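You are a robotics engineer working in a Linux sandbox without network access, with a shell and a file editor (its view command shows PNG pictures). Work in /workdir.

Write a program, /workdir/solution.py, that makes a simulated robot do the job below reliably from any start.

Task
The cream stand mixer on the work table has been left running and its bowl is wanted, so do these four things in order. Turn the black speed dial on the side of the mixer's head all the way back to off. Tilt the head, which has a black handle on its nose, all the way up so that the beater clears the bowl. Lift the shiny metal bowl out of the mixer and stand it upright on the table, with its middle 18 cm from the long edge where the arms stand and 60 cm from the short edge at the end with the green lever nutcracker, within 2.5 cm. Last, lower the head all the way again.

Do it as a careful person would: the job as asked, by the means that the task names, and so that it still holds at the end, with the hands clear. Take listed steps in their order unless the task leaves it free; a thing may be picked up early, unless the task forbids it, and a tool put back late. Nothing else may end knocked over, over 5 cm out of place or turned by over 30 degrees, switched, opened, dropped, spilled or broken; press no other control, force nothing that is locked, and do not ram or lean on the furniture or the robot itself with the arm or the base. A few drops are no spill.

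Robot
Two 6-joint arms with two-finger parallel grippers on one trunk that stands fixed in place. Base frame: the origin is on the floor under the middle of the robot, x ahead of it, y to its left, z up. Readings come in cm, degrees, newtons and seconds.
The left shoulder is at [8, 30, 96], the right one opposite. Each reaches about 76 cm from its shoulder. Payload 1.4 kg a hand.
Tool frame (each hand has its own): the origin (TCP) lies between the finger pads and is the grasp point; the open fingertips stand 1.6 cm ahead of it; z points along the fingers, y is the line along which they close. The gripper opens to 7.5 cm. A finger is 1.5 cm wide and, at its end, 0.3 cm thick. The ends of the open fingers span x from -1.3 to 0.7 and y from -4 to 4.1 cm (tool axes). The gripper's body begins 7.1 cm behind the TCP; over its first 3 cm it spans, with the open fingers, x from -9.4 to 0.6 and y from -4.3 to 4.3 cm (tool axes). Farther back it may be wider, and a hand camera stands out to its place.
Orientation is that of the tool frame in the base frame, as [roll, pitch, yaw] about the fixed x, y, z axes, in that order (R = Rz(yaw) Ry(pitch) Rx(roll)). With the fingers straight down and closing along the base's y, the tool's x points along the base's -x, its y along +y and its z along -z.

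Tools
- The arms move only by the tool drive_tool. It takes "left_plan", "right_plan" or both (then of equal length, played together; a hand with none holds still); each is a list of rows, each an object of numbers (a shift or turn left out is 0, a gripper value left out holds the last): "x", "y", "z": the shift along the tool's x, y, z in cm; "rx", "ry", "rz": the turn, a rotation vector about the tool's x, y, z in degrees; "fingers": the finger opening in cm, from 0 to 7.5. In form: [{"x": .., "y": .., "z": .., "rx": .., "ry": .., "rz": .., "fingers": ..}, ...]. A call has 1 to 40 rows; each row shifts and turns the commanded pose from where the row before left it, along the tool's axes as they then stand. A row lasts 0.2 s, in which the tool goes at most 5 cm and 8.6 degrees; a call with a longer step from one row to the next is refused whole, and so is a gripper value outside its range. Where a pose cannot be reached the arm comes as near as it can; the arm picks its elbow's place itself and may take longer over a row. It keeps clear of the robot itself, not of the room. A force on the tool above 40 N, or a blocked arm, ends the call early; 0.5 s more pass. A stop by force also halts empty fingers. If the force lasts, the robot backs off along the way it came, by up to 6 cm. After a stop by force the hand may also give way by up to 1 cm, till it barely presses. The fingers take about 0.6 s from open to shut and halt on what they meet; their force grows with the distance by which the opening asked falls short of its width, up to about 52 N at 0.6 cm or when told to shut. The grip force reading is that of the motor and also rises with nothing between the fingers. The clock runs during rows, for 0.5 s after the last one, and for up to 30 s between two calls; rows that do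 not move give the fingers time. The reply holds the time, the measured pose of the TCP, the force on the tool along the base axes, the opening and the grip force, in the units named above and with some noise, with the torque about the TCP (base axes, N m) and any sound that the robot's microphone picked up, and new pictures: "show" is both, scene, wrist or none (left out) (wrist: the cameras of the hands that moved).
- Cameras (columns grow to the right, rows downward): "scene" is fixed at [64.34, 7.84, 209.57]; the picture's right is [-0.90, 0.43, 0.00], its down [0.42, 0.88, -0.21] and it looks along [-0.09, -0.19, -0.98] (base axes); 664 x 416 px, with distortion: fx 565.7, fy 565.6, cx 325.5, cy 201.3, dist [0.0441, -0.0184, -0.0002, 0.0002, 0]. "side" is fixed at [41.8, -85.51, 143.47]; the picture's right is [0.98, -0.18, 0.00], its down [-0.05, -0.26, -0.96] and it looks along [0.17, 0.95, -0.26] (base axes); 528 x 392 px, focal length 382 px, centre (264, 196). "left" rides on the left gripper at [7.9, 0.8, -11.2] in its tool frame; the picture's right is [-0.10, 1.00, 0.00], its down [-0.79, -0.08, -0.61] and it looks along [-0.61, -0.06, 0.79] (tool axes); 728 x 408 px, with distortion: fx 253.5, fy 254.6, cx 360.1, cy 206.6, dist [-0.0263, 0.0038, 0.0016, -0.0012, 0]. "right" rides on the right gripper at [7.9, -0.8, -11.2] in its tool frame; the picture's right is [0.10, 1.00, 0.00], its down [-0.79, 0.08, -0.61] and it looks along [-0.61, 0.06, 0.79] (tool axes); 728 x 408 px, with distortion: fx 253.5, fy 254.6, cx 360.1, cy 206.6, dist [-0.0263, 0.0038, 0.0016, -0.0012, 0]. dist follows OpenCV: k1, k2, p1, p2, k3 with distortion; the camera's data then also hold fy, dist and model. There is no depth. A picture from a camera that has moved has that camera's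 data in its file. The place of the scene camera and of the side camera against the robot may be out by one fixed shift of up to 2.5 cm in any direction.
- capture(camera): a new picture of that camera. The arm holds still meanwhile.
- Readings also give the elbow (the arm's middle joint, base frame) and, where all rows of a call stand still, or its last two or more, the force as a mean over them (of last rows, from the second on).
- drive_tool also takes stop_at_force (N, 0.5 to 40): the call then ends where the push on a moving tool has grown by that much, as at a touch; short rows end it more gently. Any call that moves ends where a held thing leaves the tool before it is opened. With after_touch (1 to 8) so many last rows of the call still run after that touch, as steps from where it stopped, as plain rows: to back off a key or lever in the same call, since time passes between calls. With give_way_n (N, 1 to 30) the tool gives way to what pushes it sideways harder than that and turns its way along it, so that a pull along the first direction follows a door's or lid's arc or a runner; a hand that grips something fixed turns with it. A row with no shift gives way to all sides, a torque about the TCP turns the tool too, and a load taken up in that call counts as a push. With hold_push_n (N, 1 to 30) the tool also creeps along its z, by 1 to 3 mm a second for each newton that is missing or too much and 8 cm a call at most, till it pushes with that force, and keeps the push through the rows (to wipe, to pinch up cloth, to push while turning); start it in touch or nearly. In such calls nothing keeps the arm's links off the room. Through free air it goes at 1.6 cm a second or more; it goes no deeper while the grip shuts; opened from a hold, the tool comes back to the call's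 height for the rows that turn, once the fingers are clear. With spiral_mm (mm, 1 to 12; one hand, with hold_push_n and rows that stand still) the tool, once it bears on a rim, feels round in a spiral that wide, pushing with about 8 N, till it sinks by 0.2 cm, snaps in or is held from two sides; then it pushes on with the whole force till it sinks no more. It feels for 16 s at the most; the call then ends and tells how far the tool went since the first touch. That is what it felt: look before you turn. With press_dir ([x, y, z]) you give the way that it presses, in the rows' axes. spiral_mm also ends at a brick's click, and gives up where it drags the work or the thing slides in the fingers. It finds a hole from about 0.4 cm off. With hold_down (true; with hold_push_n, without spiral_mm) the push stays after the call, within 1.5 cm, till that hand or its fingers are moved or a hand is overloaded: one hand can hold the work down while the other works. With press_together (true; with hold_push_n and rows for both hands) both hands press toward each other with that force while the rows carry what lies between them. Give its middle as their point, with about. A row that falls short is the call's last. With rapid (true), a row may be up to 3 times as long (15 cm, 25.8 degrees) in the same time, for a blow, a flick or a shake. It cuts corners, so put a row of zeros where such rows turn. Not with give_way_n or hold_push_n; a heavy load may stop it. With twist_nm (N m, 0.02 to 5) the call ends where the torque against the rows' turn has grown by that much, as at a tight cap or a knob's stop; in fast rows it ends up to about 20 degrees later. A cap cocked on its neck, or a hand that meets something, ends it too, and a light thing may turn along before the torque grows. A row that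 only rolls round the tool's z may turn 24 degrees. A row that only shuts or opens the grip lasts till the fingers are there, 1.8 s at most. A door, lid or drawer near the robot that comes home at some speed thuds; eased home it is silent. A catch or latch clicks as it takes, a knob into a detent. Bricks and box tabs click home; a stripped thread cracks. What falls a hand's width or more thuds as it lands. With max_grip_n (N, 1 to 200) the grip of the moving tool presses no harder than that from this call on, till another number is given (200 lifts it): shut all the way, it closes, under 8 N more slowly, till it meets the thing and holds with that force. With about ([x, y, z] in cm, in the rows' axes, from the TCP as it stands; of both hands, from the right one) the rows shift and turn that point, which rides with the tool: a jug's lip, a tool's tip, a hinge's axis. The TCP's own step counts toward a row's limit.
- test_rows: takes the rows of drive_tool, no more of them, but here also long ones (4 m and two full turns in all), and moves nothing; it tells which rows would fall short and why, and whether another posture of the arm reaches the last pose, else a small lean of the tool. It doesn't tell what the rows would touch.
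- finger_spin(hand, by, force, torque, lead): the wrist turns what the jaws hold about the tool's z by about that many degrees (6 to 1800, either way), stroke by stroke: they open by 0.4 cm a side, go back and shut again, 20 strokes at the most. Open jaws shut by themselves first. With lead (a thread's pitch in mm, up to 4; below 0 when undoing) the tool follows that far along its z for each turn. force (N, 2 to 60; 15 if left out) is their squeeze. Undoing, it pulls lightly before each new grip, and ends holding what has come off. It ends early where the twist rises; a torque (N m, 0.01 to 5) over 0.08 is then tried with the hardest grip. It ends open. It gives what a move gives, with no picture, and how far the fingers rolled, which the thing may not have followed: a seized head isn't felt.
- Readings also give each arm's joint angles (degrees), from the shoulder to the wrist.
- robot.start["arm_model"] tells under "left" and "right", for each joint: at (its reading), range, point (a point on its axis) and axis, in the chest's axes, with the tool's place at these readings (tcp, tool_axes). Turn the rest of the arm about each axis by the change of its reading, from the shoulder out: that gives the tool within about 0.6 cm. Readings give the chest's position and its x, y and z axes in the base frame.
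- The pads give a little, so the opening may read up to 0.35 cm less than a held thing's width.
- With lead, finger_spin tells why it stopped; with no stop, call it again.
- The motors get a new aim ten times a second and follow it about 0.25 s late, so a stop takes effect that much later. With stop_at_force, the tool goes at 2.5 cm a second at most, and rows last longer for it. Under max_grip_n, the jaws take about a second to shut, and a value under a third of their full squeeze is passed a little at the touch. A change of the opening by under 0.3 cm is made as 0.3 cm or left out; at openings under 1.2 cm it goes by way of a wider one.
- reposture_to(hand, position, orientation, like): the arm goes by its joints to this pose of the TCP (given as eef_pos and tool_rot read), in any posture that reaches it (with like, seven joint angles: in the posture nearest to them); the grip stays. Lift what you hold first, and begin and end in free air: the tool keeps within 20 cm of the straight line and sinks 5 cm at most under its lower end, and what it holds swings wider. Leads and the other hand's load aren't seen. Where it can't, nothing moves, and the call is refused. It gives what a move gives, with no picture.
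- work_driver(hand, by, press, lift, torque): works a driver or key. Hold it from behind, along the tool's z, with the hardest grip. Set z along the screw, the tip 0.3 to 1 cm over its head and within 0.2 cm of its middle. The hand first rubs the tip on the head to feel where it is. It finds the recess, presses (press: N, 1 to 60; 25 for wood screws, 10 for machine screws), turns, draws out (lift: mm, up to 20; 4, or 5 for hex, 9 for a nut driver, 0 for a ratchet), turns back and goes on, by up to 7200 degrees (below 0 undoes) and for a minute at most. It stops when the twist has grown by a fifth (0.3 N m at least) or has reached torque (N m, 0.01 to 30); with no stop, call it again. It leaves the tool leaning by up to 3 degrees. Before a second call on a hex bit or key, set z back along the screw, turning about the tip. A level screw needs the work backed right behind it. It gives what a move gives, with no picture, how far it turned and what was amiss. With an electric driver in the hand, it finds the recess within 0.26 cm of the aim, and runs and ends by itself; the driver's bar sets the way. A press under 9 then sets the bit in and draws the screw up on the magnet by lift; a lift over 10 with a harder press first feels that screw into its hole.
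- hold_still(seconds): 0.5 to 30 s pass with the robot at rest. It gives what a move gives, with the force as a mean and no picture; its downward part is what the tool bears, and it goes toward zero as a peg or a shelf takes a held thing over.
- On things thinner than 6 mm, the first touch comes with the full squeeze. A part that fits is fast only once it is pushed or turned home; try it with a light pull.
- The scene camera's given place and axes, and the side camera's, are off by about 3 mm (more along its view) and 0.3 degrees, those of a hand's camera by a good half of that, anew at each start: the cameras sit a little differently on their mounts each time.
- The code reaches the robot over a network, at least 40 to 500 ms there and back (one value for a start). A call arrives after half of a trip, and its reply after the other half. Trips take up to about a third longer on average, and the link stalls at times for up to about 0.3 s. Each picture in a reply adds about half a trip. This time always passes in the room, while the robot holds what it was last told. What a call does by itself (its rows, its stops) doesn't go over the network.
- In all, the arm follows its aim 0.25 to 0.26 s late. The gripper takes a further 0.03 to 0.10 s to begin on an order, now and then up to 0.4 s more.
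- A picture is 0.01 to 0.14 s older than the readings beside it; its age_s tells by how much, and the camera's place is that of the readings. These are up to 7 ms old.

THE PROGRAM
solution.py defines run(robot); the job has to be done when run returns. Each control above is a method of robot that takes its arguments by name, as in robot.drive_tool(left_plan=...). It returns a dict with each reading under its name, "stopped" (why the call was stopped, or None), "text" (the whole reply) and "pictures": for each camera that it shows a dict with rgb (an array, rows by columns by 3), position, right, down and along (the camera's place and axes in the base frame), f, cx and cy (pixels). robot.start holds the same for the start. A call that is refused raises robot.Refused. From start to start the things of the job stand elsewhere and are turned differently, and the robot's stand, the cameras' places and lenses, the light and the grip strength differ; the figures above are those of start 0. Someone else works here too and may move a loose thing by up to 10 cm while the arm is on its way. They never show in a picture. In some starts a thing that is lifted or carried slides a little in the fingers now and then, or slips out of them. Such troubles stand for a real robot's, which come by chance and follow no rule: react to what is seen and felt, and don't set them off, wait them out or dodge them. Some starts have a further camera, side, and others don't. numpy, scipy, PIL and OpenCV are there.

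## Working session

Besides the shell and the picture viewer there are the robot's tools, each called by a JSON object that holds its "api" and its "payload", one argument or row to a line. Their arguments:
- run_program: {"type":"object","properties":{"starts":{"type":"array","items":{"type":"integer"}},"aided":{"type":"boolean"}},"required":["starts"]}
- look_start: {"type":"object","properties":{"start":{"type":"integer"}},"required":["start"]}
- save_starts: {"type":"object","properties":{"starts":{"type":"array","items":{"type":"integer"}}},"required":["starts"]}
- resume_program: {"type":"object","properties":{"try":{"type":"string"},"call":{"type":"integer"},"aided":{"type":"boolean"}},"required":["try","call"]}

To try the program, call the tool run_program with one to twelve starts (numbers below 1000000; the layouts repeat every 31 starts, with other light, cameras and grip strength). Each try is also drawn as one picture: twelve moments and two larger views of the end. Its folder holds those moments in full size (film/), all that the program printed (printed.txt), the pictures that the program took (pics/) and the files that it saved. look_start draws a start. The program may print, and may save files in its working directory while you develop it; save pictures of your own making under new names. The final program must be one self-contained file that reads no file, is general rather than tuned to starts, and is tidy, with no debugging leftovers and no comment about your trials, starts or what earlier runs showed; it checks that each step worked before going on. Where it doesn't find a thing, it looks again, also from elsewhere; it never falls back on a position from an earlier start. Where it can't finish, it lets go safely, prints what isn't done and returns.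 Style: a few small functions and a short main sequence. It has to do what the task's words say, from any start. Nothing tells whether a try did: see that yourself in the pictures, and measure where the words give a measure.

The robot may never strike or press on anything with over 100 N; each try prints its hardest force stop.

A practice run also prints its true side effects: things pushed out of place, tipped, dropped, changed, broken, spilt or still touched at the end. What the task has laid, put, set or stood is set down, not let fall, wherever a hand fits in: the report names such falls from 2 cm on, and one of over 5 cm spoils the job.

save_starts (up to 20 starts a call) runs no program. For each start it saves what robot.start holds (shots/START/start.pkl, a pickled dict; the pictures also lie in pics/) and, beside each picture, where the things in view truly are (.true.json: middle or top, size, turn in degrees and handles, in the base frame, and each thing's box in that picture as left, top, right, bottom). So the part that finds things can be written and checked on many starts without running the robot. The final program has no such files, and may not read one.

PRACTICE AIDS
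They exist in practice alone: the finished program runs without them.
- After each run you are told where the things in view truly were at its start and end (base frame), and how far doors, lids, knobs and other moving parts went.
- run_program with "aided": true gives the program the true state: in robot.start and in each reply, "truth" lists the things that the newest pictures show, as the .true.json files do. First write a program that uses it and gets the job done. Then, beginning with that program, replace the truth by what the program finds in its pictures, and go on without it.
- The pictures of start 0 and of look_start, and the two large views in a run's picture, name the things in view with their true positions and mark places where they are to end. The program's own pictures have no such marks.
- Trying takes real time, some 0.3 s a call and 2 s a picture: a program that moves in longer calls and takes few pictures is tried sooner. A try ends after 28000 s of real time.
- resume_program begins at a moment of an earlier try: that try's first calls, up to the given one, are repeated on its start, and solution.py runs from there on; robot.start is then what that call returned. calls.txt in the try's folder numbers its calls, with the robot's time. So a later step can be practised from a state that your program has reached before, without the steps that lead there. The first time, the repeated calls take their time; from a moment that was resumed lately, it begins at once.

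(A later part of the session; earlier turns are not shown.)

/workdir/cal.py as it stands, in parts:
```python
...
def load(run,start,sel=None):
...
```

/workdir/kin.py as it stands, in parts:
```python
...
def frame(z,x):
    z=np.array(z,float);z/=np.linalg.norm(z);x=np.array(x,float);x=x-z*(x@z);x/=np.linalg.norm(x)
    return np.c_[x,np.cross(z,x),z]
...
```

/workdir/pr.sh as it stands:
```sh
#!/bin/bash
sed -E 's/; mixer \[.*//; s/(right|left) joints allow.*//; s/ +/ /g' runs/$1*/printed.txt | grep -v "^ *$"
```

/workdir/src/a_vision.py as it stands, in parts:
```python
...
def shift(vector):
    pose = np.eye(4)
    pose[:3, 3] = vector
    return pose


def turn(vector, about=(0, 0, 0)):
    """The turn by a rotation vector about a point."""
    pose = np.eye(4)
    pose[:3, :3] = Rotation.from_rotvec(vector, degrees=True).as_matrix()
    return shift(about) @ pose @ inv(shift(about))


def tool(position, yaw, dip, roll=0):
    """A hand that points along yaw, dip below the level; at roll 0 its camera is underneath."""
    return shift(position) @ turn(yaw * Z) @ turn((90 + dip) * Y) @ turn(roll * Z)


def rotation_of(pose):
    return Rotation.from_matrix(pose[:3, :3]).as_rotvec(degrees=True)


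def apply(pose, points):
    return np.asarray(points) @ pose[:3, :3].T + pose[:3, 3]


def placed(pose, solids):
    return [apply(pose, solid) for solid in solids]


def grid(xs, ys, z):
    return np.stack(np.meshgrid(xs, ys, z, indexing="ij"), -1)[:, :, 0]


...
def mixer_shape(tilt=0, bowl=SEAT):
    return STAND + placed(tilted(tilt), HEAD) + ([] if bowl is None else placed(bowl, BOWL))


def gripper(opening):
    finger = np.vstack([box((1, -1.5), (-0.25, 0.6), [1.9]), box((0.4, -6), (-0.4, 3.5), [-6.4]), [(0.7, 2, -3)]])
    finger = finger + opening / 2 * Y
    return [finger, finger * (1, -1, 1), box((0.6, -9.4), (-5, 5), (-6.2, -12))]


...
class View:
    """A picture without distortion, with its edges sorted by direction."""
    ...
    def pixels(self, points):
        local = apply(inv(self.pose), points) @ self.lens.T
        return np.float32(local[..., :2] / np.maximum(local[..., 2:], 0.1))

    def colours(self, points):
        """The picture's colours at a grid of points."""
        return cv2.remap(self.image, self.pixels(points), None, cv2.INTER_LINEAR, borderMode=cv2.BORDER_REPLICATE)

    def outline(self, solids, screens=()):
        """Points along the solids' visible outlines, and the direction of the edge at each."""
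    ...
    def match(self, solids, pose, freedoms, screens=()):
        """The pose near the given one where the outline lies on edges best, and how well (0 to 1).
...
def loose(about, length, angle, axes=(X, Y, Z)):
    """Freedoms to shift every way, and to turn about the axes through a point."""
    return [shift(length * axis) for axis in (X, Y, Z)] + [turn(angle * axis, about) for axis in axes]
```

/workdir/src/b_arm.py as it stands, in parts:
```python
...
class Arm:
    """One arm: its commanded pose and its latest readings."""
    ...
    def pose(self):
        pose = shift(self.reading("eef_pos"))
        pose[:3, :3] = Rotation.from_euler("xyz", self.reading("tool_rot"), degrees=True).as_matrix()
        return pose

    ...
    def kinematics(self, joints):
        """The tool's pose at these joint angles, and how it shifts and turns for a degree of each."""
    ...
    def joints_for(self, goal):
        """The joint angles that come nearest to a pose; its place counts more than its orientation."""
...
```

{"api": "run_program", "payload": {
  "starts": [0,5,8,18,21,1,10,13,27,36,39,33],
  "aided": true
}}

```text
start 0: the program ran to its end; ended at 7 s after 5 calls; force stops 0; side effects: none; picture: runs/008_start0/film.png
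truly, at the start (base frame, cm): stand mixer speed dial middle [69.9, -28.8, 108.8], turned to 60.0 degrees (shut 0.0, open 120.0); stand mixer head middle [69.8, -18.3, 108.6], turned to -0.0 degrees (shut 0.0, open 50.0); mixer bowl middle [62.8, -13.9, 91.6], turned -135.0 degrees; work table top [90.0, -45.0, 80.0], turned -90.0 degrees; stand mixer beater middle [64.1, -12.7, 93.1], turned to 2952.6 degrees (shut 0.0, open 180.0); stand mixer middle [69.0, -17.6, 91.2], turned -135.0 degrees; daisy head middle [80.5, 21.9, 80.7], turned -50.0 degrees; daisy head middle [84.0, 28.4, 80.7], turned -90.0 degrees
truly, at the end (base frame, cm): stand mixer speed dial middle [69.9, -28.8, 108.8], turned to 60.0 degrees (shut 0.0, open 120.0); stand mixer head middle [69.8, -18.3, 108.6], turned to -0.0 degrees (shut 0.0, open 50.0); mixer bowl middle [62.8, -13.9, 91.6], turned -135.0 degrees; work table top [90.0, -45.0, 80.0], turned -90.0 degrees; stand mixer beater middle [64.0, -12.6, 93.1], turned to 5310.6 degrees (shut 0.0, open 180.0); stand mixer middle [69.0, -17.6, 91.2], turned -135.0 degrees
truly, parts that move: stand mixer speed dial turns from 0 (shut) to 120 (open) degrees: 60 at the start, 60 to 60 on the way, 60 at the end; stand mixer head turns from 0 (shut) to 50 (open) degrees: -0 at the start, -0 to -0 on the way, -0 at the end; stand mixer beater turns from 0 (shut) to 180 (open) degrees: 2952.6 at the start, 2952.6 to 5310.6 on the way, 5310.6 at the end

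start 5: the program ran to its end; ended at 6 s after 5 calls; force stops 0; side effects: none; picture: runs/008_start5/film.png
truly, at the start (base frame, cm): stand mixer speed dial middle [69.9, -8.5, 108.8], turned to 60.0 degrees (shut 0.0, open 120.0); stand mixer head middle [69.8, 2.0, 108.6], turned to -0.0 degrees (shut 0.0, open 50.0); mixer bowl middle [62.8, 6.4, 91.6], turned -135.0 degrees; work table top [90.0, -25.0, 80.0], turned -90.0 degrees; stand mixer beater middle [64.1, 7.6, 93.1], turned to 2952.6 degrees (shut 0.0, open 180.0); daisy head middle [82.0, 29.2, 80.7], turned 30.0 degrees; daisy head middle [80.5, 42.2, 80.7], turned -50.0 degrees; stand mixer middle [69.0, 2.7, 91.2], turned -135.0 degrees
truly, at the end (base frame, cm): stand mixer speed dial middle [69.9, -8.5, 108.8], turned to 60.0 degrees (shut 0.0, open 120.0); stand mixer head middle [69.8, 2.0, 108.6], turned to -0.0 degrees (shut 0.0, open 50.0); mixer bowl middle [62.8, 6.4, 91.6], turned -135.0 degrees; work table top [90.0, -25.0, 80.0], turned -90.0 degrees; stand mixer middle [69.0, 2.7, 91.2], turned -135.0 degrees
truly, parts that move: stand mixer speed dial turns from 0 (shut) to 120 (open) degrees: 60 at the start, 60 to 60 on the way, 60 at the end; stand mixer head turns from 0 (shut) to 50 (open) degrees: -0 at the start, -0 to -0 on the way, -0 at the end; stand mixer beater turns from 0 (shut) to 180 (open) degrees: 2952.6 at the start, 2952.6 to 3467.4 on the way, 3467.4 at the end

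start 8: the program ran to its end; ended at 7 s after 5 calls; force stops 0; side effects: none; picture: runs/008_start8/film.png
truly, at the start (base frame, cm): stand mixer speed dial middle [74.9, -34.6, 108.8], turned to 60.0 degrees (shut 0.0, open 120.0); stand mixer head middle [74.8, -24.1, 108.6], turned to -0.0 degrees (shut 0.0, open 50.0); mixer bowl middle [67.8, -19.7, 91.6], turned -135.0 degrees; work table top [95.0, -35.0, 80.0], turned -90.0 degrees; stand mixer beater middle [69.1, -18.5, 93.1], turned to 2952.6 degrees (shut 0.0, open 180.0); stand mixer middle [74.0, -23.4, 91.2], turned -135.0 degrees
truly, at the end (base frame, cm): stand mixer speed dial middle [74.9, -34.6, 108.8], turned to 60.0 degrees (shut 0.0, open 120.0); stand mixer head middle [74.8, -24.1, 108.6], turned to -0.0 degrees (shut 0.0, open 50.0); mixer bowl middle [67.8, -19.7, 91.6], turned -135.0 degrees; work table top [95.0, -35.0, 80.0], turned -90.0 degrees; stand mixer beater middle [69.0, -18.5, 93.1], turned to 5343.0 degrees (shut 0.0, open 180.0); stand mixer middle [74.0, -23.4, 91.2], turned -135.0 degrees
truly, parts that move: stand mixer speed dial turns from 0 (shut) to 120 (open) degrees: 60 at the start, 60 to 60 on the way, 60 at the end; stand mixer head turns from 0 (shut) to 50 (open) degrees: -0 at the start, -0 to -0 on the way, -0 at the end; stand mixer beater turns from 0 (shut) to 180 (open) degrees: 2952.6 at the start, 2952.6 to 5343 on the way, 5343 at the end

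start 18: the program ran to its end; ended at 6 s after 5 calls; force stops 0; side effects: none; picture: runs/008_start18/film.png
truly, at the start (base frame, cm): stand mixer speed dial middle [73.4, -31.2, 108.8], turned to 60.0 degrees (shut 0.0, open 120.0); stand mixer head middle [73.3, -20.7, 108.6], turned to -0.0 degrees (shut 0.0, open 50.0); mixer bowl middle [66.3, -16.3, 91.6], turned -135.0 degrees; work table top [90.0, -40.0, 80.0], turned -90.0 degrees; stand mixer beater middle [67.6, -15.1, 93.1], turned to 2952.6 degrees (shut 0.0, open 180.0); stand mixer middle [72.5, -20.0, 91.2], turned -135.0 degrees
truly, at the end (base frame, cm): stand mixer speed dial middle [73.4, -31.2, 108.8], turned to 60.0 degrees (shut 0.0, open 120.0); stand mixer head middle [73.3, -20.7, 108.6], turned to -0.0 degrees (shut 0.0, open 50.0); mixer bowl middle [66.3, -16.3, 91.6], turned -135.0 degrees; work table top [90.0, -40.0, 80.0], turned -90.0 degrees; stand mixer beater middle [67.6, -15.0, 93.1], turned to 5245.8 degrees (shut 0.0, open 180.0); stand mixer middle [72.5, -20.0, 91.2], turned -135.0 degrees
truly, parts that move: stand mixer speed dial turns from 0 (shut) to 120 (open) degrees: 60 at the start, 60 to 60 on the way, 60 at the end; stand mixer head turns from 0 (shut) to 50 (open) degrees: -0 at the start, -0 to -0 on the way, -0 at the end; stand mixer beater turns from 0 (shut) to 180 (open) degrees: 2952.6 at the start, 2952.6 to 5245.8 on the way, 5245.8 at the end

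start 21: the program ran to its end; ended at 6 s after 5 calls; force stops 0; side effects: none; picture: runs/008_start21/film.png
truly, at the start (base frame, cm): stand mixer speed dial middle [69.9, -37.9, 108.8], turned to 60.0 degrees (shut 0.0, open 120.0); stand mixer head middle [69.8, -27.4, 108.6], turned to -0.0 degrees (shut 0.0, open 50.0); mixer bowl middle [62.8, -23.0, 91.6], turned -135.0 degrees; work table top [90.0, -40.0, 80.0], turned -90.0 degrees; stand mixer beater middle [64.1, -21.8, 93.1], turned to 2952.6 degrees (shut 0.0, open 180.0); stand mixer middle [69.0, -26.7, 91.2], turned -135.0 degrees; daisy head middle [80.5, 12.8, 80.7], turned -50.0 degrees
truly, at the end (base frame, cm): stand mixer speed dial middle [69.9, -37.9, 108.8], turned to 60.0 degrees (shut 0.0, open 120.0); stand mixer head middle [69.8, -27.4, 108.6], turned to -0.0 degrees (shut 0.0, open 50.0); mixer bowl middle [62.8, -23.0, 91.6], turned -135.0 degrees; work table top [90.0, -40.0, 80.0], turned -90.0 degrees; stand mixer beater middle [64.0, -21.8, 93.1], turned to 4986.6 degrees (shut 0.0, open 180.0); stand mixer middle [69.0, -26.7, 91.2], turned -135.0 degrees
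truly, parts that move: stand mixer speed dial turns from 0 (shut) to 120 (open) degrees: 60 at the start, 60 to 60 on the way, 60 at the end; stand mixer head turns from 0 (shut) to 50 (open) degrees: -0 at the start, -0 to -0 on the way, -0 at the end; stand mixer beater turns from 0 (shut) to 180 (open) degrees: 2952.6 at the start, 2952.6 to 4986.6 on the way, 4986.6 at the end

start 1: the program ran to its end; ended at 7 s after 5 calls; force stops 0; side effects: none; picture: runs/008_start1/film.png
truly, at the start (base frame, cm): stand mixer speed dial middle [69.9, -20.4, 108.8], turned to 60.0 degrees (shut 0.0, open 120.0); stand mixer head middle [69.8, -9.9, 108.6], turned to -0.0 degrees (shut 0.0, open 50.0); mixer bowl middle [62.8, -5.5, 91.6], turned -135.0 degrees; stand mixer beater middle [64.1, -4.3, 93.1], turned to 2967.0 degrees (shut 0.0, open 180.0); stand mixer middle [69.0, -9.2, 91.2], turned -135.0 degrees; daisy head middle [80.5, 30.3, 80.7], turned -50.0 degrees; daisy head middle [82.0, 17.3, 80.7], turned 30.0 degrees
truly, at the end (base frame, cm): stand mixer speed dial middle [69.9, -20.4, 108.8], turned to 60.0 degrees (shut 0.0, open 120.0); stand mixer head middle [69.8, -9.9, 108.6], turned to -0.0 degrees (shut 0.0, open 50.0); mixer bowl middle [62.8, -5.5, 91.6], turned -135.0 degrees; stand mixer beater middle [64.1, -4.2, 93.1], turned to 5641.8 degrees (shut 0.0, open 180.0); stand mixer middle [69.0, -9.2, 91.2], turned -135.0 degrees
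truly, parts that move: stand mixer speed dial turns from 0 (shut) to 120 (open) degrees: 60 at the start, 60 to 60 on the way, 60 at the end; stand mixer head turns from 0 (shut) to 50 (open) degrees: -0 at the start, -0 to -0 on the way, -0 at the end; stand mixer beater turns from 0 (shut) to 180 (open) degrees: 2967 at the start, 2967 to 5641.8 on the way, 5641.8 at the end

start 10: the program ran to its end; ended at 6 s after 5 calls; force stops 0; side effects: none; picture: runs/008_start10/film.png
truly, at the start (base frame, cm): stand mixer speed dial middle [69.9, -34.1, 108.8], turned to 60.0 degrees (shut 0.0, open 120.0); stand mixer head middle [69.8, -23.6, 108.6], turned to -0.0 degrees (shut 0.0, open 50.0); mixer bowl middle [62.8, -19.2, 91.6], turned -135.0 degrees; stand mixer beater middle [64.1, -18.0, 93.1], turned to 2952.6 degrees (shut 0.0, open 180.0); stand mixer middle [69.0, -22.9, 91.2], turned -135.0 degrees; daisy head middle [80.5, 16.6, 80.7], turned -50.0 degrees
truly, at the end (base frame, cm): stand mixer speed dial middle [69.9, -34.1, 108.8], turned to 60.0 degrees (shut 0.0, open 120.0); stand mixer head middle [69.8, -23.6, 108.6], turned to -0.0 degrees (shut 0.0, open 50.0); mixer bowl middle [62.8, -19.2, 91.6], turned -135.0 degrees; stand mixer beater middle [64.0, -18.0, 93.1], turned to 4990.2 degrees (shut 0.0, open 180.0); stand mixer middle [69.0, -22.9, 91.2], turned -135.0 degrees
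truly, parts that move: stand mixer speed dial turns from 0 (shut) to 120 (open) degrees: 60 at the start, 60 to 60 on the way, 60 at the end; stand mixer head turns from 0 (shut) to 50 (open) degrees: -0 at the start, -0 to -0 on the way, -0 at the end; stand mixer beater turns from 0 (shut) to 180 (open) degrees: 2952.6 at the start, 2952.6 to 4990.2 on the way, 4990.2 at the end

start 13: the program ran to its end; ended at 7 s after 5 calls; force stops 0; side effects: none; picture: runs/008_start13/film.png
truly, at the start (base frame, cm): stand mixer speed dial middle [69.9, -31.1, 108.8], turned to 60.0 degrees (shut 0.0, open 120.0); stand mixer head middle [69.8, -20.6, 108.6], turned to -0.0 degrees (shut 0.0, open 50.0); mixer bowl middle [62.8, -16.2, 91.6], turned -135.0 degrees; stand mixer beater middle [64.1, -15.0, 93.1], turned to 2952.6 degrees (shut 0.0, open 180.0); stand mixer middle [69.0, -19.9, 91.2], turned -135.0 degrees; daisy head middle [80.5, 19.6, 80.7], turned -50.0 degrees
truly, at the end (base frame, cm): stand mixer speed dial middle [69.9, -31.1, 108.8], turned to 60.0 degrees (shut 0.0, open 120.0); stand mixer head middle [69.8, -20.6, 108.6], turned to -0.0 degrees (shut 0.0, open 50.0); mixer bowl middle [62.8, -16.2, 91.6], turned -135.0 degrees; stand mixer beater middle [64.0, -14.9, 93.1], turned to 5317.8 degrees (shut 0.0, open 180.0); stand mixer middle [69.0, -19.9, 91.2], turned -135.0 degrees
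truly, parts that move: stand mixer speed dial turns from 0 (shut) to 120 (open) degrees: 60 at the start, 60 to 60 on the way, 60 at the end; stand mixer head turns from 0 (shut) to 50 (open) degrees: -0 at the start, -0 to -0 on the way, -0 at the end; stand mixer beater turns from 0 (shut) to 180 (open) degrees: 2952.6 at the start, 2952.6 to 5317.8 on the way, 5317.8 at the end

start 27: the program ran to its end; ended at 7 s after 5 calls; force stops 0; side effects: none; picture: runs/008_start27/film.png
truly, at the start (base frame, cm): stand mixer speed dial middle [69.9, -32.6, 108.8], turned to 60.0 degrees (shut 0.0, open 120.0); stand mixer head middle [69.8, -22.1, 108.6], turned to -0.0 degrees (shut 0.0, open 50.0); mixer bowl middle [62.8, -17.7, 91.6], turned -135.0 degrees; stand mixer beater middle [64.1, -16.5, 93.1], turned to 2967.0 degrees (shut 0.0, open 180.0); stand mixer middle [69.0, -21.4, 91.2], turned -135.0 degrees; daisy head middle [80.5, 18.1, 80.7], turned -50.0 degrees
truly, at the end (base frame, cm): stand mixer speed dial middle [69.9, -32.6, 108.8], turned to 60.0 degrees (shut 0.0, open 120.0); stand mixer head middle [69.8, -22.1, 108.6], turned to -0.0 degrees (shut 0.0, open 50.0); mixer bowl middle [62.8, -17.7, 91.6], turned -135.0 degrees; stand mixer beater middle [64.1, -16.4, 93.1], turned to 5616.6 degrees (shut 0.0, open 180.0); stand mixer middle [69.0, -21.4, 91.2], turned -135.0 degrees
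truly, parts that move: stand mixer speed dial turns from 0 (shut) to 120 (open) degrees: 60 at the start, 60 to 60 on the way, 60 at the end; stand mixer head turns from 0 (shut) to 50 (open) degrees: -0 at the start, -0 to -0 on the way, -0 at the end; stand mixer beater turns from 0 (shut) to 180 (open) degrees: 2967 at the start, 2967 to 5616.6 on the way, 5616.6 at the end

start 36: the program ran to its end; ended at 7 s after 5 calls; force stops 0; side effects: none; picture: runs/008_start36/film.png
truly, at the start (base frame, cm): stand mixer speed dial middle [69.9, -8.5, 108.8], turned to 60.0 degrees (shut 0.0, open 120.0); stand mixer head middle [69.8, 2.0, 108.6], turned to -0.0 degrees (shut 0.0, open 50.0); mixer bowl middle [62.8, 6.4, 91.6], turned -135.0 degrees; work table top [90.0, -25.0, 80.0], turned -90.0 degrees; daisy head middle [82.0, 29.2, 80.7], turned 30.0 degrees; daisy head middle [80.5, 42.2, 80.7], turned -50.0 degrees; stand mixer middle [69.0, 2.7, 91.2], turned -135.0 degrees
truly, at the end (base frame, cm): stand mixer speed dial middle [69.9, -8.5, 108.8], turned to 60.0 degrees (shut 0.0, open 120.0); stand mixer head middle [69.8, 2.0, 108.6], turned to -0.0 degrees (shut 0.0, open 50.0); mixer bowl middle [62.8, 6.4, 91.6], turned -135.0 degrees; work table top [90.0, -25.0, 80.0], turned -90.0 degrees; stand mixer middle [69.0, 2.7, 91.2], turned -135.0 degrees
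truly, parts that move: stand mixer speed dial turns from 0 (shut) to 120 (open) degrees: 60 at the start, 60 to 60 on the way, 60 at the end; stand mixer head turns from 0 (shut) to 50 (open) degrees: -0 at the start, -0 to -0 on the way, -0 at the end

start 39: the program ran to its end; ended at 7 s after 5 calls; force stops 0; side effects: none; picture: runs/008_start39/film.png
truly, at the start (base frame, cm): stand mixer speed dial middle [74.9, -34.6, 108.8], turned to 60.0 degrees (shut 0.0, open 120.0); stand mixer head middle [74.8, -24.1, 108.6], turned to -0.0 degrees (shut 0.0, open 50.0); mixer bowl middle [67.8, -19.7, 91.6], turned -135.0 degrees; work table top [95.0, -35.0, 80.0], turned -90.0 degrees; stand mixer beater middle [69.1, -18.5, 93.1], turned to 2952.6 degrees (shut 0.0, open 180.0); stand mixer middle [74.0, -23.4, 91.2], turned -135.0 degrees
truly, at the end (base frame, cm): stand mixer speed dial middle [74.9, -34.6, 108.8], turned to 60.0 degrees (shut 0.0, open 120.0); stand mixer head middle [74.8, -24.1, 108.6], turned to -0.0 degrees (shut 0.0, open 50.0); mixer bowl middle [67.8, -19.7, 91.6], turned -135.0 degrees; work table top [95.0, -35.0, 80.0], turned -90.0 degrees; stand mixer beater middle [69.1, -18.5, 93.1], turned to 5541.0 degrees (shut 0.0, open 180.0); stand mixer middle [74.0, -23.4, 91.2], turned -135.0 degrees
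truly, parts that move: stand mixer speed dial turns from 0 (shut) to 120 (open) degrees: 60 at the start, 60 to 60 on the way, 60 at the end; stand mixer head turns from 0 (shut) to 50 (open) degrees: -0 at the start, -0 to -0 on the way, -0 at the end; stand mixer beater turns from 0 (shut) to 180 (open) degrees: 2952.6 at the start, 2952.6 to 5541 on the way, 5541 at the end

start 33: the program ran to its end; ended at 6 s after 5 calls; force stops 0; side effects: none; picture: runs/008_start33/film.png
truly, at the start (base frame, cm): stand mixer speed dial middle [69.9, -30.6, 108.8], turned to 60.0 degrees (shut 0.0, open 120.0); stand mixer head middle [69.8, -20.1, 108.6], turned to -0.0 degrees (shut 0.0, open 50.0); mixer bowl middle [62.8, -15.7, 91.6], turned -135.0 degrees; work table top [90.0, -35.0, 80.0], turned -90.0 degrees; stand mixer middle [69.0, -19.4, 91.2], turned -135.0 degrees; daisy head middle [80.5, 20.1, 80.7], turned -50.0 degrees
truly, at the end (base frame, cm): stand mixer speed dial middle [69.9, -30.6, 108.8], turned to 60.0 degrees (shut 0.0, open 120.0); stand mixer head middle [69.8, -20.1, 108.6], turned to -0.0 degrees (shut 0.0, open 50.0); mixer bowl middle [62.8, -15.7, 91.6], turned -135.0 degrees; work table top [90.0, -35.0, 80.0], turned -90.0 degrees; stand mixer beater middle [64.1, -14.4, 93.1], turned to 5224.2 degrees (shut 0.0, open 180.0); stand mixer middle [69.0, -19.4, 91.2], turned -135.0 degrees
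truly, parts that move: stand mixer speed dial turns from 0 (shut) to 120 (open) degrees: 60 at the start, 60 to 60 on the way, 60 at the end; stand mixer head turns from 0 (shut) to 50 (open) degrees: -0 at the start, -0 to -0 on the way, -0 at the end; stand mixer beater turns from 0 (shut) to 180 (open) degrees: 4479 at the start, 4479 to 5224.2 on the way, 5224.2 at the end
```

```bash
cd /workdir && cat > off.py <<'E'
import pickle,json,time,glob,sys
exec(''.join(open(f).read() for f in sorted(glob.glob('/workdir/src/[a-z]_*.py'))))
np.set_printoptions(precision=2,suppress=True,linewidth=170)
def things(s):
    return {t['name']:t for f in glob.glob(f'/workdir/shots/{s%31}/pics/*.true.json') for t in json.load(open(f))['things']}
def true_mixer(s):
    return shift(np.r_[np.array(things(s)['stand mixer head']['pivot'][:2])+[-14.4,14.4],80])@turn(135*Z)
def true_goal(s):
    t=things(s).get('work table');return None if t is None else np.array(t['top'])+[-25,55,0]
def rd(r,h):
    p=shift(r[h+'_eef_pos']);p[:3,:3]=Rotation.from_euler('xyz',r[h+'_tool_rot'],degrees=True).as_matrix();return p
def log(d):
    L=[];f=open(d+'/log.pk','rb')
    while 1:
        try:L.append(pickle.load(f))
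        except EOFError:return L
def mkview(e):
    n,c,r,last=e
    return View(r['pictures'][c],placed(rd(last,c),gripper(last[c+'_gripper_width'])) if c in('left','right') else ())
def draw(v,solids,screens=(),s=1):
    im=np.clip(v.image**2-4,0,255).astype(np.uint8);im=cv2.resize(im,None,fx=s,fy=s,interpolation=cv2.INTER_CUBIC)
    for p in v.pixels(v.outline(solids,screens)[0]): im[int((p[1]+.5)*s),int((p[0]+.5)*s)]=(0,255,0)
    return im
def save(ims,cols,f='/workdir/tmp/m.png'):
    ims=list(ims)+[0*ims[0]]*(-len(ims)%cols)
    cv2.imwrite(f,np.vstack([np.hstack(ims[i:i+cols]) for i in range(0,len(ims),cols)])[...,::-1])
E
cat > t6.py <<'E'
from off import *
ims=[];out={};pl=[]
for d in sorted(glob.glob('runs/008*')):
    s=int(d.split('start')[1]);M=true_mixer(s)
    for e in log(d):
        if e[0]==0: continue
        v=mkview(e);res=[v.match(mixer_shape(),M,loose(v.pose[:3,3],1.5,3)) for i in range(2)]
        for F,sc in res:
            E=M@inv(F);print(s,e[0],apply(E,v.pose[:3,3])-v.pose[:3,3],rotation_of(E),round(float(sc),3),end=' | ')
        print(true_goal(s));out[s,e[0]]=F
        if len(ims)<4: ims.append(draw(v,placed(F,mixer_shape())))
        if e[0]==3: pl.append(np.clip(v.colours(apply(inv(E),grid(np.arange(140,20,-.5),np.arange(120,-40,-.5),80)))**2-4,0,255).astype(np.uint8))
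save(ims,2);save(pl,4,'tmp/p.png');pickle.dump(out,open('tmp/008.pkl','wb'))
E
python3 t6.py
```

```text
0 3 [-0.98 -0.41 -0.58] [-1.51  0.67  1.76] 0.268 | 0 3 [-0.94 -0.35 -0.55] [-1.47  0.67  1.7 ] 0.271 | [65. 10. 80.]
0 5 [-0.86  0.39 -0.9 ] [-1.59  0.77  1.79] 0.254 | 0 5 [-0.96  0.31 -0.76] [-1.42  0.7   1.87] 0.257 | [65. 10. 80.]
1 3 [-0.48 -0.67 -0.4 ] [-3.13  2.92  1.5 ] 0.248 | 1 3 [-0.42 -0.38 -0.53] [-3.24  2.79  1.28] 0.245 | None
1 5 [-0.68 -0.48 -0.18] [-2.63  3.23  2.32] 0.292 | 1 5 [-0.59 -0.38 -0.19] [-2.62  3.19  2.2 ] 0.284 | None
10 3 [-0.6   0.72 -0.28] [ 1.46 -0.16 -2.63] 0.266 | 10 3 [-0.55  0.58 -0.2 ] [ 1.49 -0.08 -2.6 ] 0.27 | None
10 5 [-0.73  1.02 -0.8 ] [ 0.6  -0.74 -2.54] 0.281 | 10 5 [-0.93  0.93 -0.72] [ 0.68 -0.78 -2.41] 0.281 | None
13 3 [-1.04  0.53 -0.36] [-1.17 -2.7   1.53] 0.253 | 13 3 [-1.03  0.47 -0.31] [-1.08 -2.75  1.55] 0.241 | None
13 5 [-1.27  0.53 -0.65] [-0.86 -3.12  2.05] 0.243 | 13 5 [-1.34  0.34 -0.47] [-0.73 -2.99  2.18] 0.244 | None
18 3 [-1.11 -0.05 -0.56] [-0.84  0.53  1.23] 0.284 | 18 3 [-1.15 -0.13 -0.4 ] [-0.72  0.56  1.27] 0.283 | [65. 15. 80.]
18 5 [-1.12  0.52 -0.71] [-0.53  0.14  1.1 ] 0.278 | 18 5 [-1.18  0.52 -0.65] [-0.57  0.28  1.16] 0.276 | [65. 15. 80.]
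21 3 [-2.34  0.7   0.82] [-0.96 -0.22  1.84] 0.27 | 21 3 [-2.19  0.92  0.65] [-1.19 -0.15  1.73] 0.268 | [65. 15. 80.]
21 5 [-1.23  0.41 -0.5 ] [-1.35 -0.58  1.92] 0.26 | 21 5 [-1.3   0.24 -0.36] [-1.2  -0.59  2.01] 0.26 | [65. 15. 80.]
27 3 [-0.96  1.26 -0.07] [ 1.3  -2.82 -0.35] 0.224 | 27 3 [-0.96  1.15 -0.04] [ 1.38 -2.86 -0.33] 0.229 | None
27 5 [-0.78  0.27  0.74] [ 2.06 -2.85 -0.06] 0.232 | 27 5 [-0.9   0.61  0.26] [ 1.61 -3.02 -0.09] 0.228 | None
33 3 [-0.73  1.06 -0.45] [-1.03 -0.46 -1.05] 0.221 | 33 3 [-0.73  1.13 -0.44] [-1.1  -0.41 -1.05] 0.222 | [65. 20. 80.]
33 5 [-0.82  0.72 -0.12] [-0.72 -0.59 -0.56] 0.245 | 33 5 [-0.58 -0.18  0.86] [ 0.16 -0.01 -0.37] 0.247 | [65. 20. 80.]
36 3 [-0.26  0.01 -0.39] [-2.91  2.85 -0.57] 0.227 | 36 3 [-0.21  0.09 -0.34] [-2.87  2.88 -0.67] 0.232 | [65. 30. 80.]
36 5 [-0.1  0.2 -0.3] [-2.71  3.01 -0.26] 0.264 | 36 5 [-0.06  0.28 -0.2 ] [-2.56  3.01 -0.4 ] 0.265 | [65. 30. 80.]
39 3 [-0.59 -0.23 -0.33] [-1.45  0.88  1.03] 0.248 | 39 3 [-0.56 -0.13 -0.37] [-1.47  0.86  0.96] 0.251 | [70. 20. 80.]
39 5 [-0.27 -0.83  0.76] [-0.28  1.65  1.47] 0.255 | 39 5 [-0.34 -0.98  0.86] [-0.18  1.65  1.57] 0.257 | [70. 20. 80.]
5 3 [ 0.03  0.44 -0.36] [-3.12  2.51 -1.01] 0.251 | 5 3 [-0.14  0.31 -0.34] [-3.06  2.45 -0.82] 0.248 | [65. 30. 80.]
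5 5 [ 0.05  0.31 -0.01] [-2.73  2.9  -0.38] 0.274 | 5 5 [0.04 0.16 0.07] [-2.71  3.06 -0.23] 0.28 | [65. 30. 80.]
8 3 [-0.92  0.06 -0.19] [-1.27  0.98  1.3 ] 0.242 | 8 3 [-1.   -0.01 -0.15] [-1.26  1.01  1.37] 0.243 | [70. 20. 80.]
8 5 [-1.22  0.22 -0.41] [-0.98  0.75  1.72] 0.237 | 8 5 [-1.2   0.11 -0.35] [-0.95  0.83  1.76] 0.24 | [70. 20. 80.]
```

View /workdir/tmp/m.png

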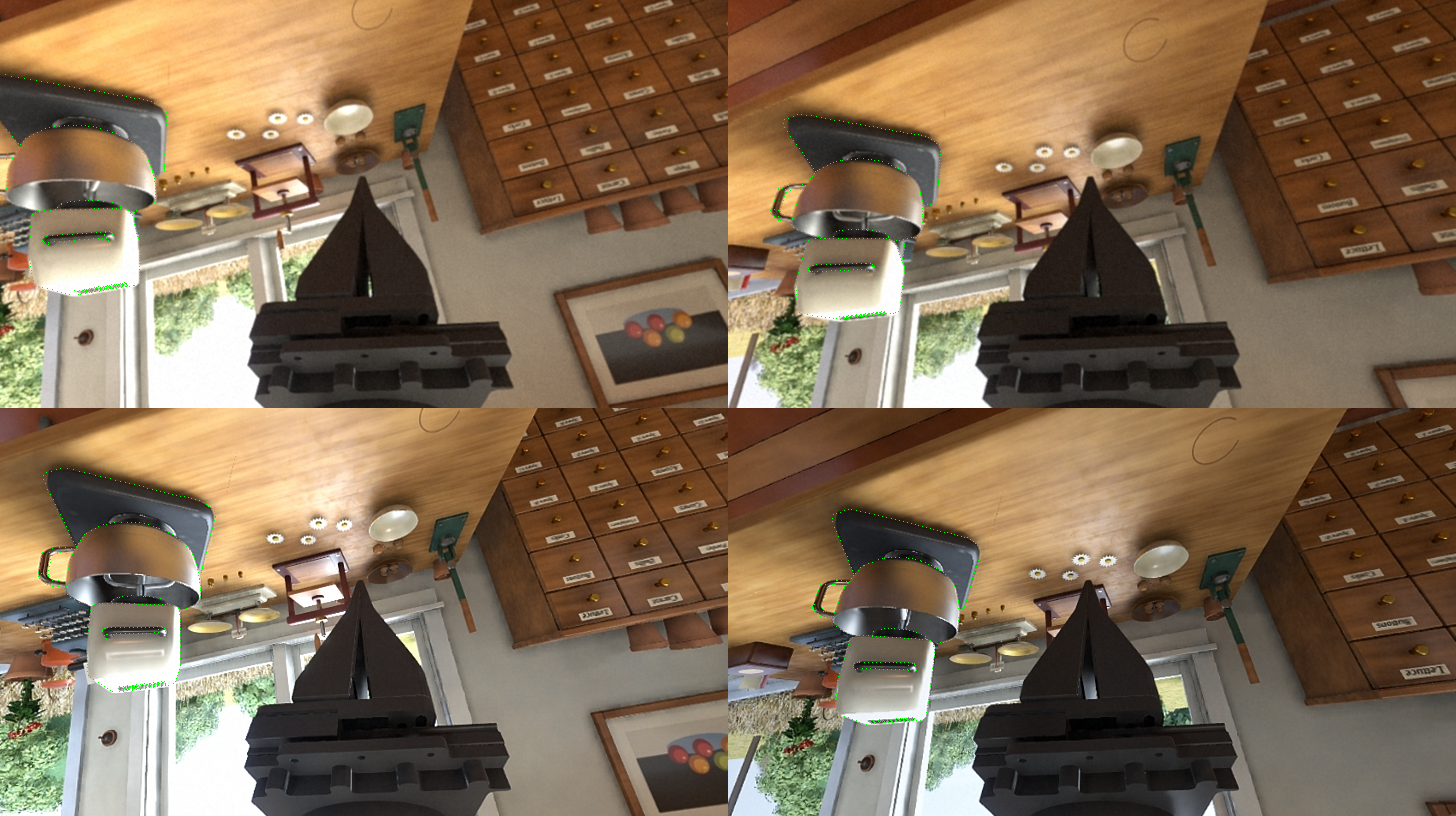

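View /workdir/tmp/p.png

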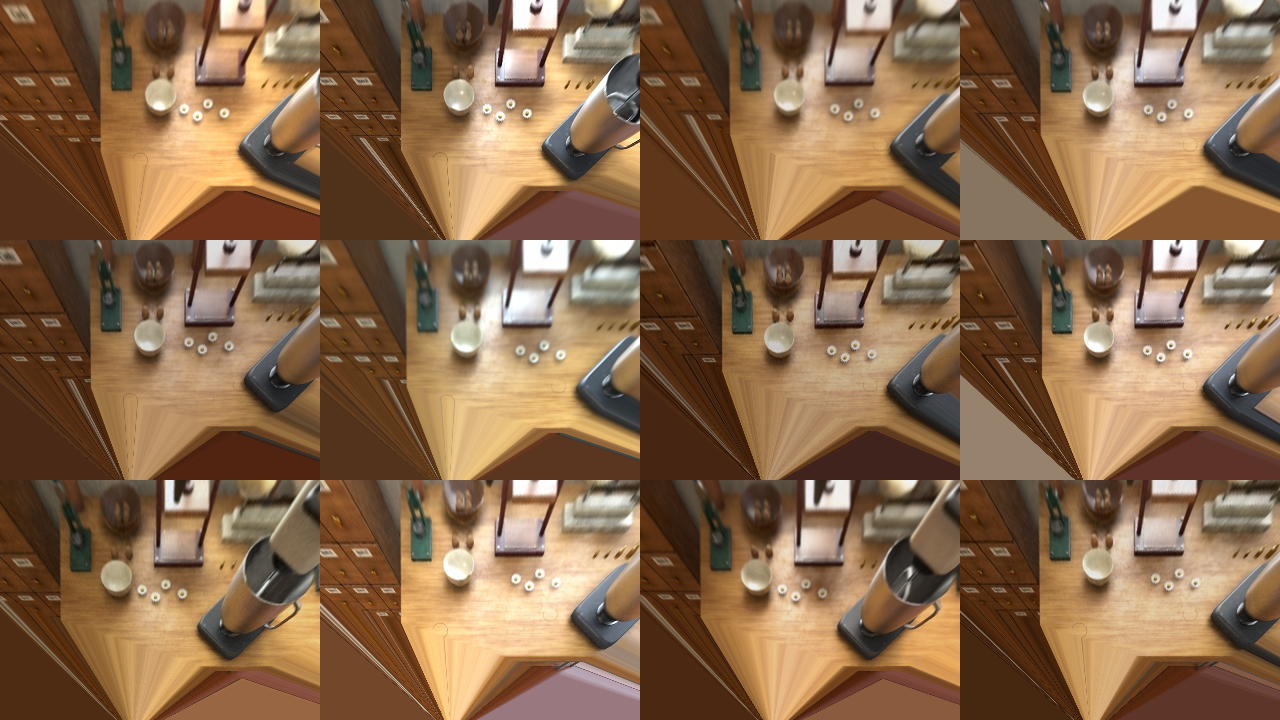

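```bash
cd /workdir && ./pr.sh 008_start0 | cut -c1-200; cat > t7.py <<'E'
from off import *
class R: start=pickle.load(open('shots/2/start.pkl','rb'))
A=Arm(R,'left');print(A.model['range'])
v=View(R.start['pictures']['left']);C=inv(A.pose)@v.pose
res=[]
import itertools
for x,y,z,yaw,dip,roll in itertools.chain(itertools.product((22,28,34),(36,44),(108,114,120),(-12,),(62,68,74),(0,)),itertools.product((35,45),(36,44),(115,125,135),(-12,),(5,15),(165,-180))):
    T=tool([x,y,z],yaw,dip,roll);q=A.joints_for(T);P=A.kinematics(q)[0]
    if norm(rotation_of(P@inv(T)))>1: continue
    v.pose=P@C;m=[]
    for s in(21,5,8,0):
        M=true_mixer(s);g=true_goal(s)
        pts=[np.vstack(placed(M,mixer_shape())),np.vstack(placed(M,mixer_shape(50))),[g+[-18,10,0],g+[0,60,0]]]
        m.append([np.minimum(v.pixels(p),np.array(v.size)-v.pixels(p)).min() for p in pts])
    res.append((np.min(m),x,y,z,yaw,dip,roll,np.min(m,0),v.pose[:3,3],q.round()))
for r in sorted(res,key=lambda r:-r[0])[:14]: print(*r[1:])
E
python3 t7.py
```

```text
 [1] l 1.5 at [39.75 29.72 88.5 ] err [ 0.01 -0.03 0. ] [-0. 0. 0.] F [ 0. -0.4 0.2] [0.01 0.03 0.04] w 0.0 q [0, 27, 93, 60, 90, 0] 
 [2] l 4.2 at [ 36.04 41.73 121. ] err [ 0.05 -0.14 0.02] [ 0.3 -0.1 0.4] F [-3.8 -1.8 -8.2] [ 0.01 -0.08 0.08] w 0.0 q [-23, 3, 50, 86, 80, -28] 
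 [3] pic left dial 60.0; head -0.0; bowl [62.8, -13.9, 91.6] yaw -135.0 tilt 0 foot 84.1
 [4] l 6.2 at [ 39.8 39.93 115.86] err [-0.11 0.02 0.42] [ 0.3 -0.8 0.5] F [0.7 1.4 3.3] [-0.01 0.04 0. ] w 0.0 q [-18, 11, 52, 86, 80, -29] 
 [5] pic left dial 60.0; head -0.0; bowl [62.8, -13.9, 91.6] yaw -135.0 tilt 0 foot 84.1
[[-148.0, 173.0], [-88.0, 118.0], [0.0, 0.0], [2.0, 175.0], [-88.0, 88.0], [2.0, 178.0], [-118.0, 118.0]]
34 36 114 -12 62 0 [87.64 16.39  9.14] [ 22.13  39.27 119.99] [-16.  -1.   0.  69.  86.  77. -25.]
22 44 108 -12 62 0 [ 69.53  -5.84 101.69] [ 10.18  47.19 114.09] [-50. -17.   0.  96.  86.  66. -59.]
22 36 108 -12 62 0 [73.2  -6.02 46.85] [ 10.21  39.33 114.16] [-29. -29.   0. 103.  84.  72. -38.]
28 44 108 -12 62 0 [ 70.23 -14.84  75.46] [ 16.21  47.33 114.16] [-39.  -9.   0.  90.  80.  69. -48.]
28 36 108 -12 62 0 [ 71.45 -17.09  18.67] [ 16.21  39.33 114.16] [-21. -19.   0.  98.  77.  75. -29.]
34 44 108 -12 62 0 [ 54.01 -27.84  48.69] [ 22.21  47.33 114.16] [-32.   0.   0.  82.  77.  71. -40.]
34 36 108 -12 62 0 [ 69.31 -31.01 -17.11] [ 22.21  39.33 114.16] [-16.  -8.   0.  90.  73.  77. -25.]
22 36 108 -12 68 0 [ 46.3  -44.04  55.39] [ 10.86  39.1  115.3 ] [-25. -25.   0. 100.  86.  77. -35.]
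28 44 108 -12 68 0 [ 44.66 -54.35  81.62] [ 16.91  47.18 115.41] [-36.  -5.   0.  86.  84.  74. -46.]
28 36 108 -12 68 0 [ 45.65 -57.26  27.38] [ 16.91  39.18 115.41] [-18. -14.   0.  93.  81.  79. -28.]
34 44 108 -12 68 0 [ 43.4  -68.61  58.66] [ 22.91  47.18 115.41] [-29.   5.   0.  76.  82.  76. -39.]
34 36 108 -12 68 0 [ 44.76 -72.65  -3.29] [ 22.91  39.18 115.41] [-14.  -2.   0.  84.  79.  81. -24.]
28 36 108 -12 74 0 [  15.26 -105.66   32.87] [ 17.73  39.   116.57] [-16.  -9.   0.  89.  86.  83. -27.]
34 36 108 -12 74 0 [  15.03 -123.2     6.63] [ 23.73  39.   116.57] [-12.   3.   0.  78.  85.  83. -24.]
```

```bash
cd /workdir && cat > t8.py <<'E'
from off import *
out=pickle.load(open('tmp/008.pkl','rb'))
import warnings;warnings.simplefilter('ignore')
def prof(v,frame,offs,span):
    R=[];A=np.arange(-6,6,.25)
    for a in A:
        P=apply(frame@turn(a*Z,(0,span.mean(),0)),grid(offs,span,0))
        c=cv2.remap(v.image,v.pixels(P),None,cv2.INTER_LINEAR,borderValue=(np.nan,)*3)
        d=(c[:-4]-c[4:]).sum(2)
        R.append(np.where(np.isfinite(d).mean(1)>.4,np.nanpercentile(d,30,axis=1),0))
    R=np.array(R);p=R.max(0);return [(round(float(offs[i+2]),1),float(A[R[:,i].argmax()]),round(float(p[i]),1)) for i in range(len(p)) if p[i]==p[max(0,i-6):i+7].max() and p[i]>.45][:5]
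for d in sorted(glob.glob('runs/008*')):
    s=int(d.split('start')[1]);M=true_mixer(s)
    for e in log(d):
        if e[0]!=5: continue
        v=mkview(e);F=out[s,5]@turn(-135*Z);g=true_goal(s)
        print(s,'true',None if g is None else (M[0,3]-g[0]+18,g[1]+60-M[1,3]).__repr__().replace('np.float64','')[:50],prof(v,F@turn(180*Z),np.arange(8,40,.2),-np.arange(15,60,1.)),prof(v,F@turn(90*Z),np.arange(30,130,.2),np.arange(-10,15,1.)))
E
python3 t8.py
```

```text
0 true ((17.099999999999994), (82.7)) [(17.0, 0.75, 7.2), (18.8, 0.25, 6.8)] [(51.8, -5.75, 0.6), (67.8, 4.75, 0.5), (82.2, 0.75, 9.1), (89.0, 0.5, 0.5), (97.2, -1.25, 0.7)]
1 true None [(17.2, 1.5, 7.0), (18.8, 0.25, 6.9)] [(48.2, -2.75, 0.5), (52.2, -5.0, 0.6), (54.0, -4.75, 0.5), (84.0, 1.25, 10.2), (87.8, 0.25, 0.5)]
10 true None [(17.2, 1.25, 6.0), (19.0, 0.25, 6.0), (26.2, 4.0, 0.6)] [(93.2, -1.75, 8.2), (96.0, -2.75, 0.6)]
13 true None [(14.6, 5.25, 1.0), (17.0, 0.5, 8.2), (18.8, -1.5, 5.6)] [(95.6, -2.0, 11.8)]
18 true ((20.599999999999994), (90.1)) [(9.0, 1.0, 0.9), (20.6, 0.5, 6.7), (22.6, 1.25, 6.4), (24.6, 0.5, 2.7)] [(89.6, 2.0, 12.3)]
21 true ((17.099999999999994), (96.80000000000001)) [(14.4, 5.0, 0.7), (17.0, 0.75, 7.0), (18.8, -0.25, 5.5), (21.0, 0.0, 1.5)] [(97.0, 0.0, 9.5)]
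27 true None [(17.2, 1.0, 7.0), (18.8, 0.0, 5.5), (21.2, 0.5, 3.1)] [(65.8, -5.5, 0.5), (97.0, -4.0, 11.4), (106.8, -6.0, 0.6)]
33 true ((17.099999999999994), (94.5)) [(14.4, 4.5, 0.9), (16.8, 0.0, 9.5), (18.8, 0.5, 5.9), (21.0, 0.25, 3.4)] [(95.6, -2.75, 13.9)]
36 true ((17.099999999999994), (82.4)) [(9.4, 0.75, 0.5), (15.0, 3.75, 0.8)] [(43.6, -3.5, 0.5), (46.6, -4.75, 0.5), (49.2, -5.5, 0.5), (51.4, 5.25, 0.5), (66.0, 1.5, 0.6)]
39 true ((17.099999999999994), (98.5)) [(14.2, 4.75, 0.8), (17.0, 0.0, 6.8), (19.4, 0.0, 7.5), (24.0, 0.25, 2.2), (29.8, 5.75, 1.0)] [(99.2, -0.75, 16.0), (111.0, -3.25, 0.5), (112.8, -1.25, 0.8), (123.8, -3.0, 0.5)]
5 true ((17.099999999999994), (82.4)) [(15.2, 3.75, 0.7)] [(82.8, -2.5, 8.4)]
8 true ((17.099999999999994), (98.5)) [(14.4, 5.5, 0.6), (17.0, 0.25, 9.1), (19.8, 0.25, 6.4), (24.2, 0.0, 2.4), (29.0, 0.25, 6.5)] [(67.8, -6.0, 0.5), (87.4, 4.75, 0.5), (98.6, 1.25, 15.1), (110.8, -0.75, 0.5), (119.0, -0.75, 0.5)]
```

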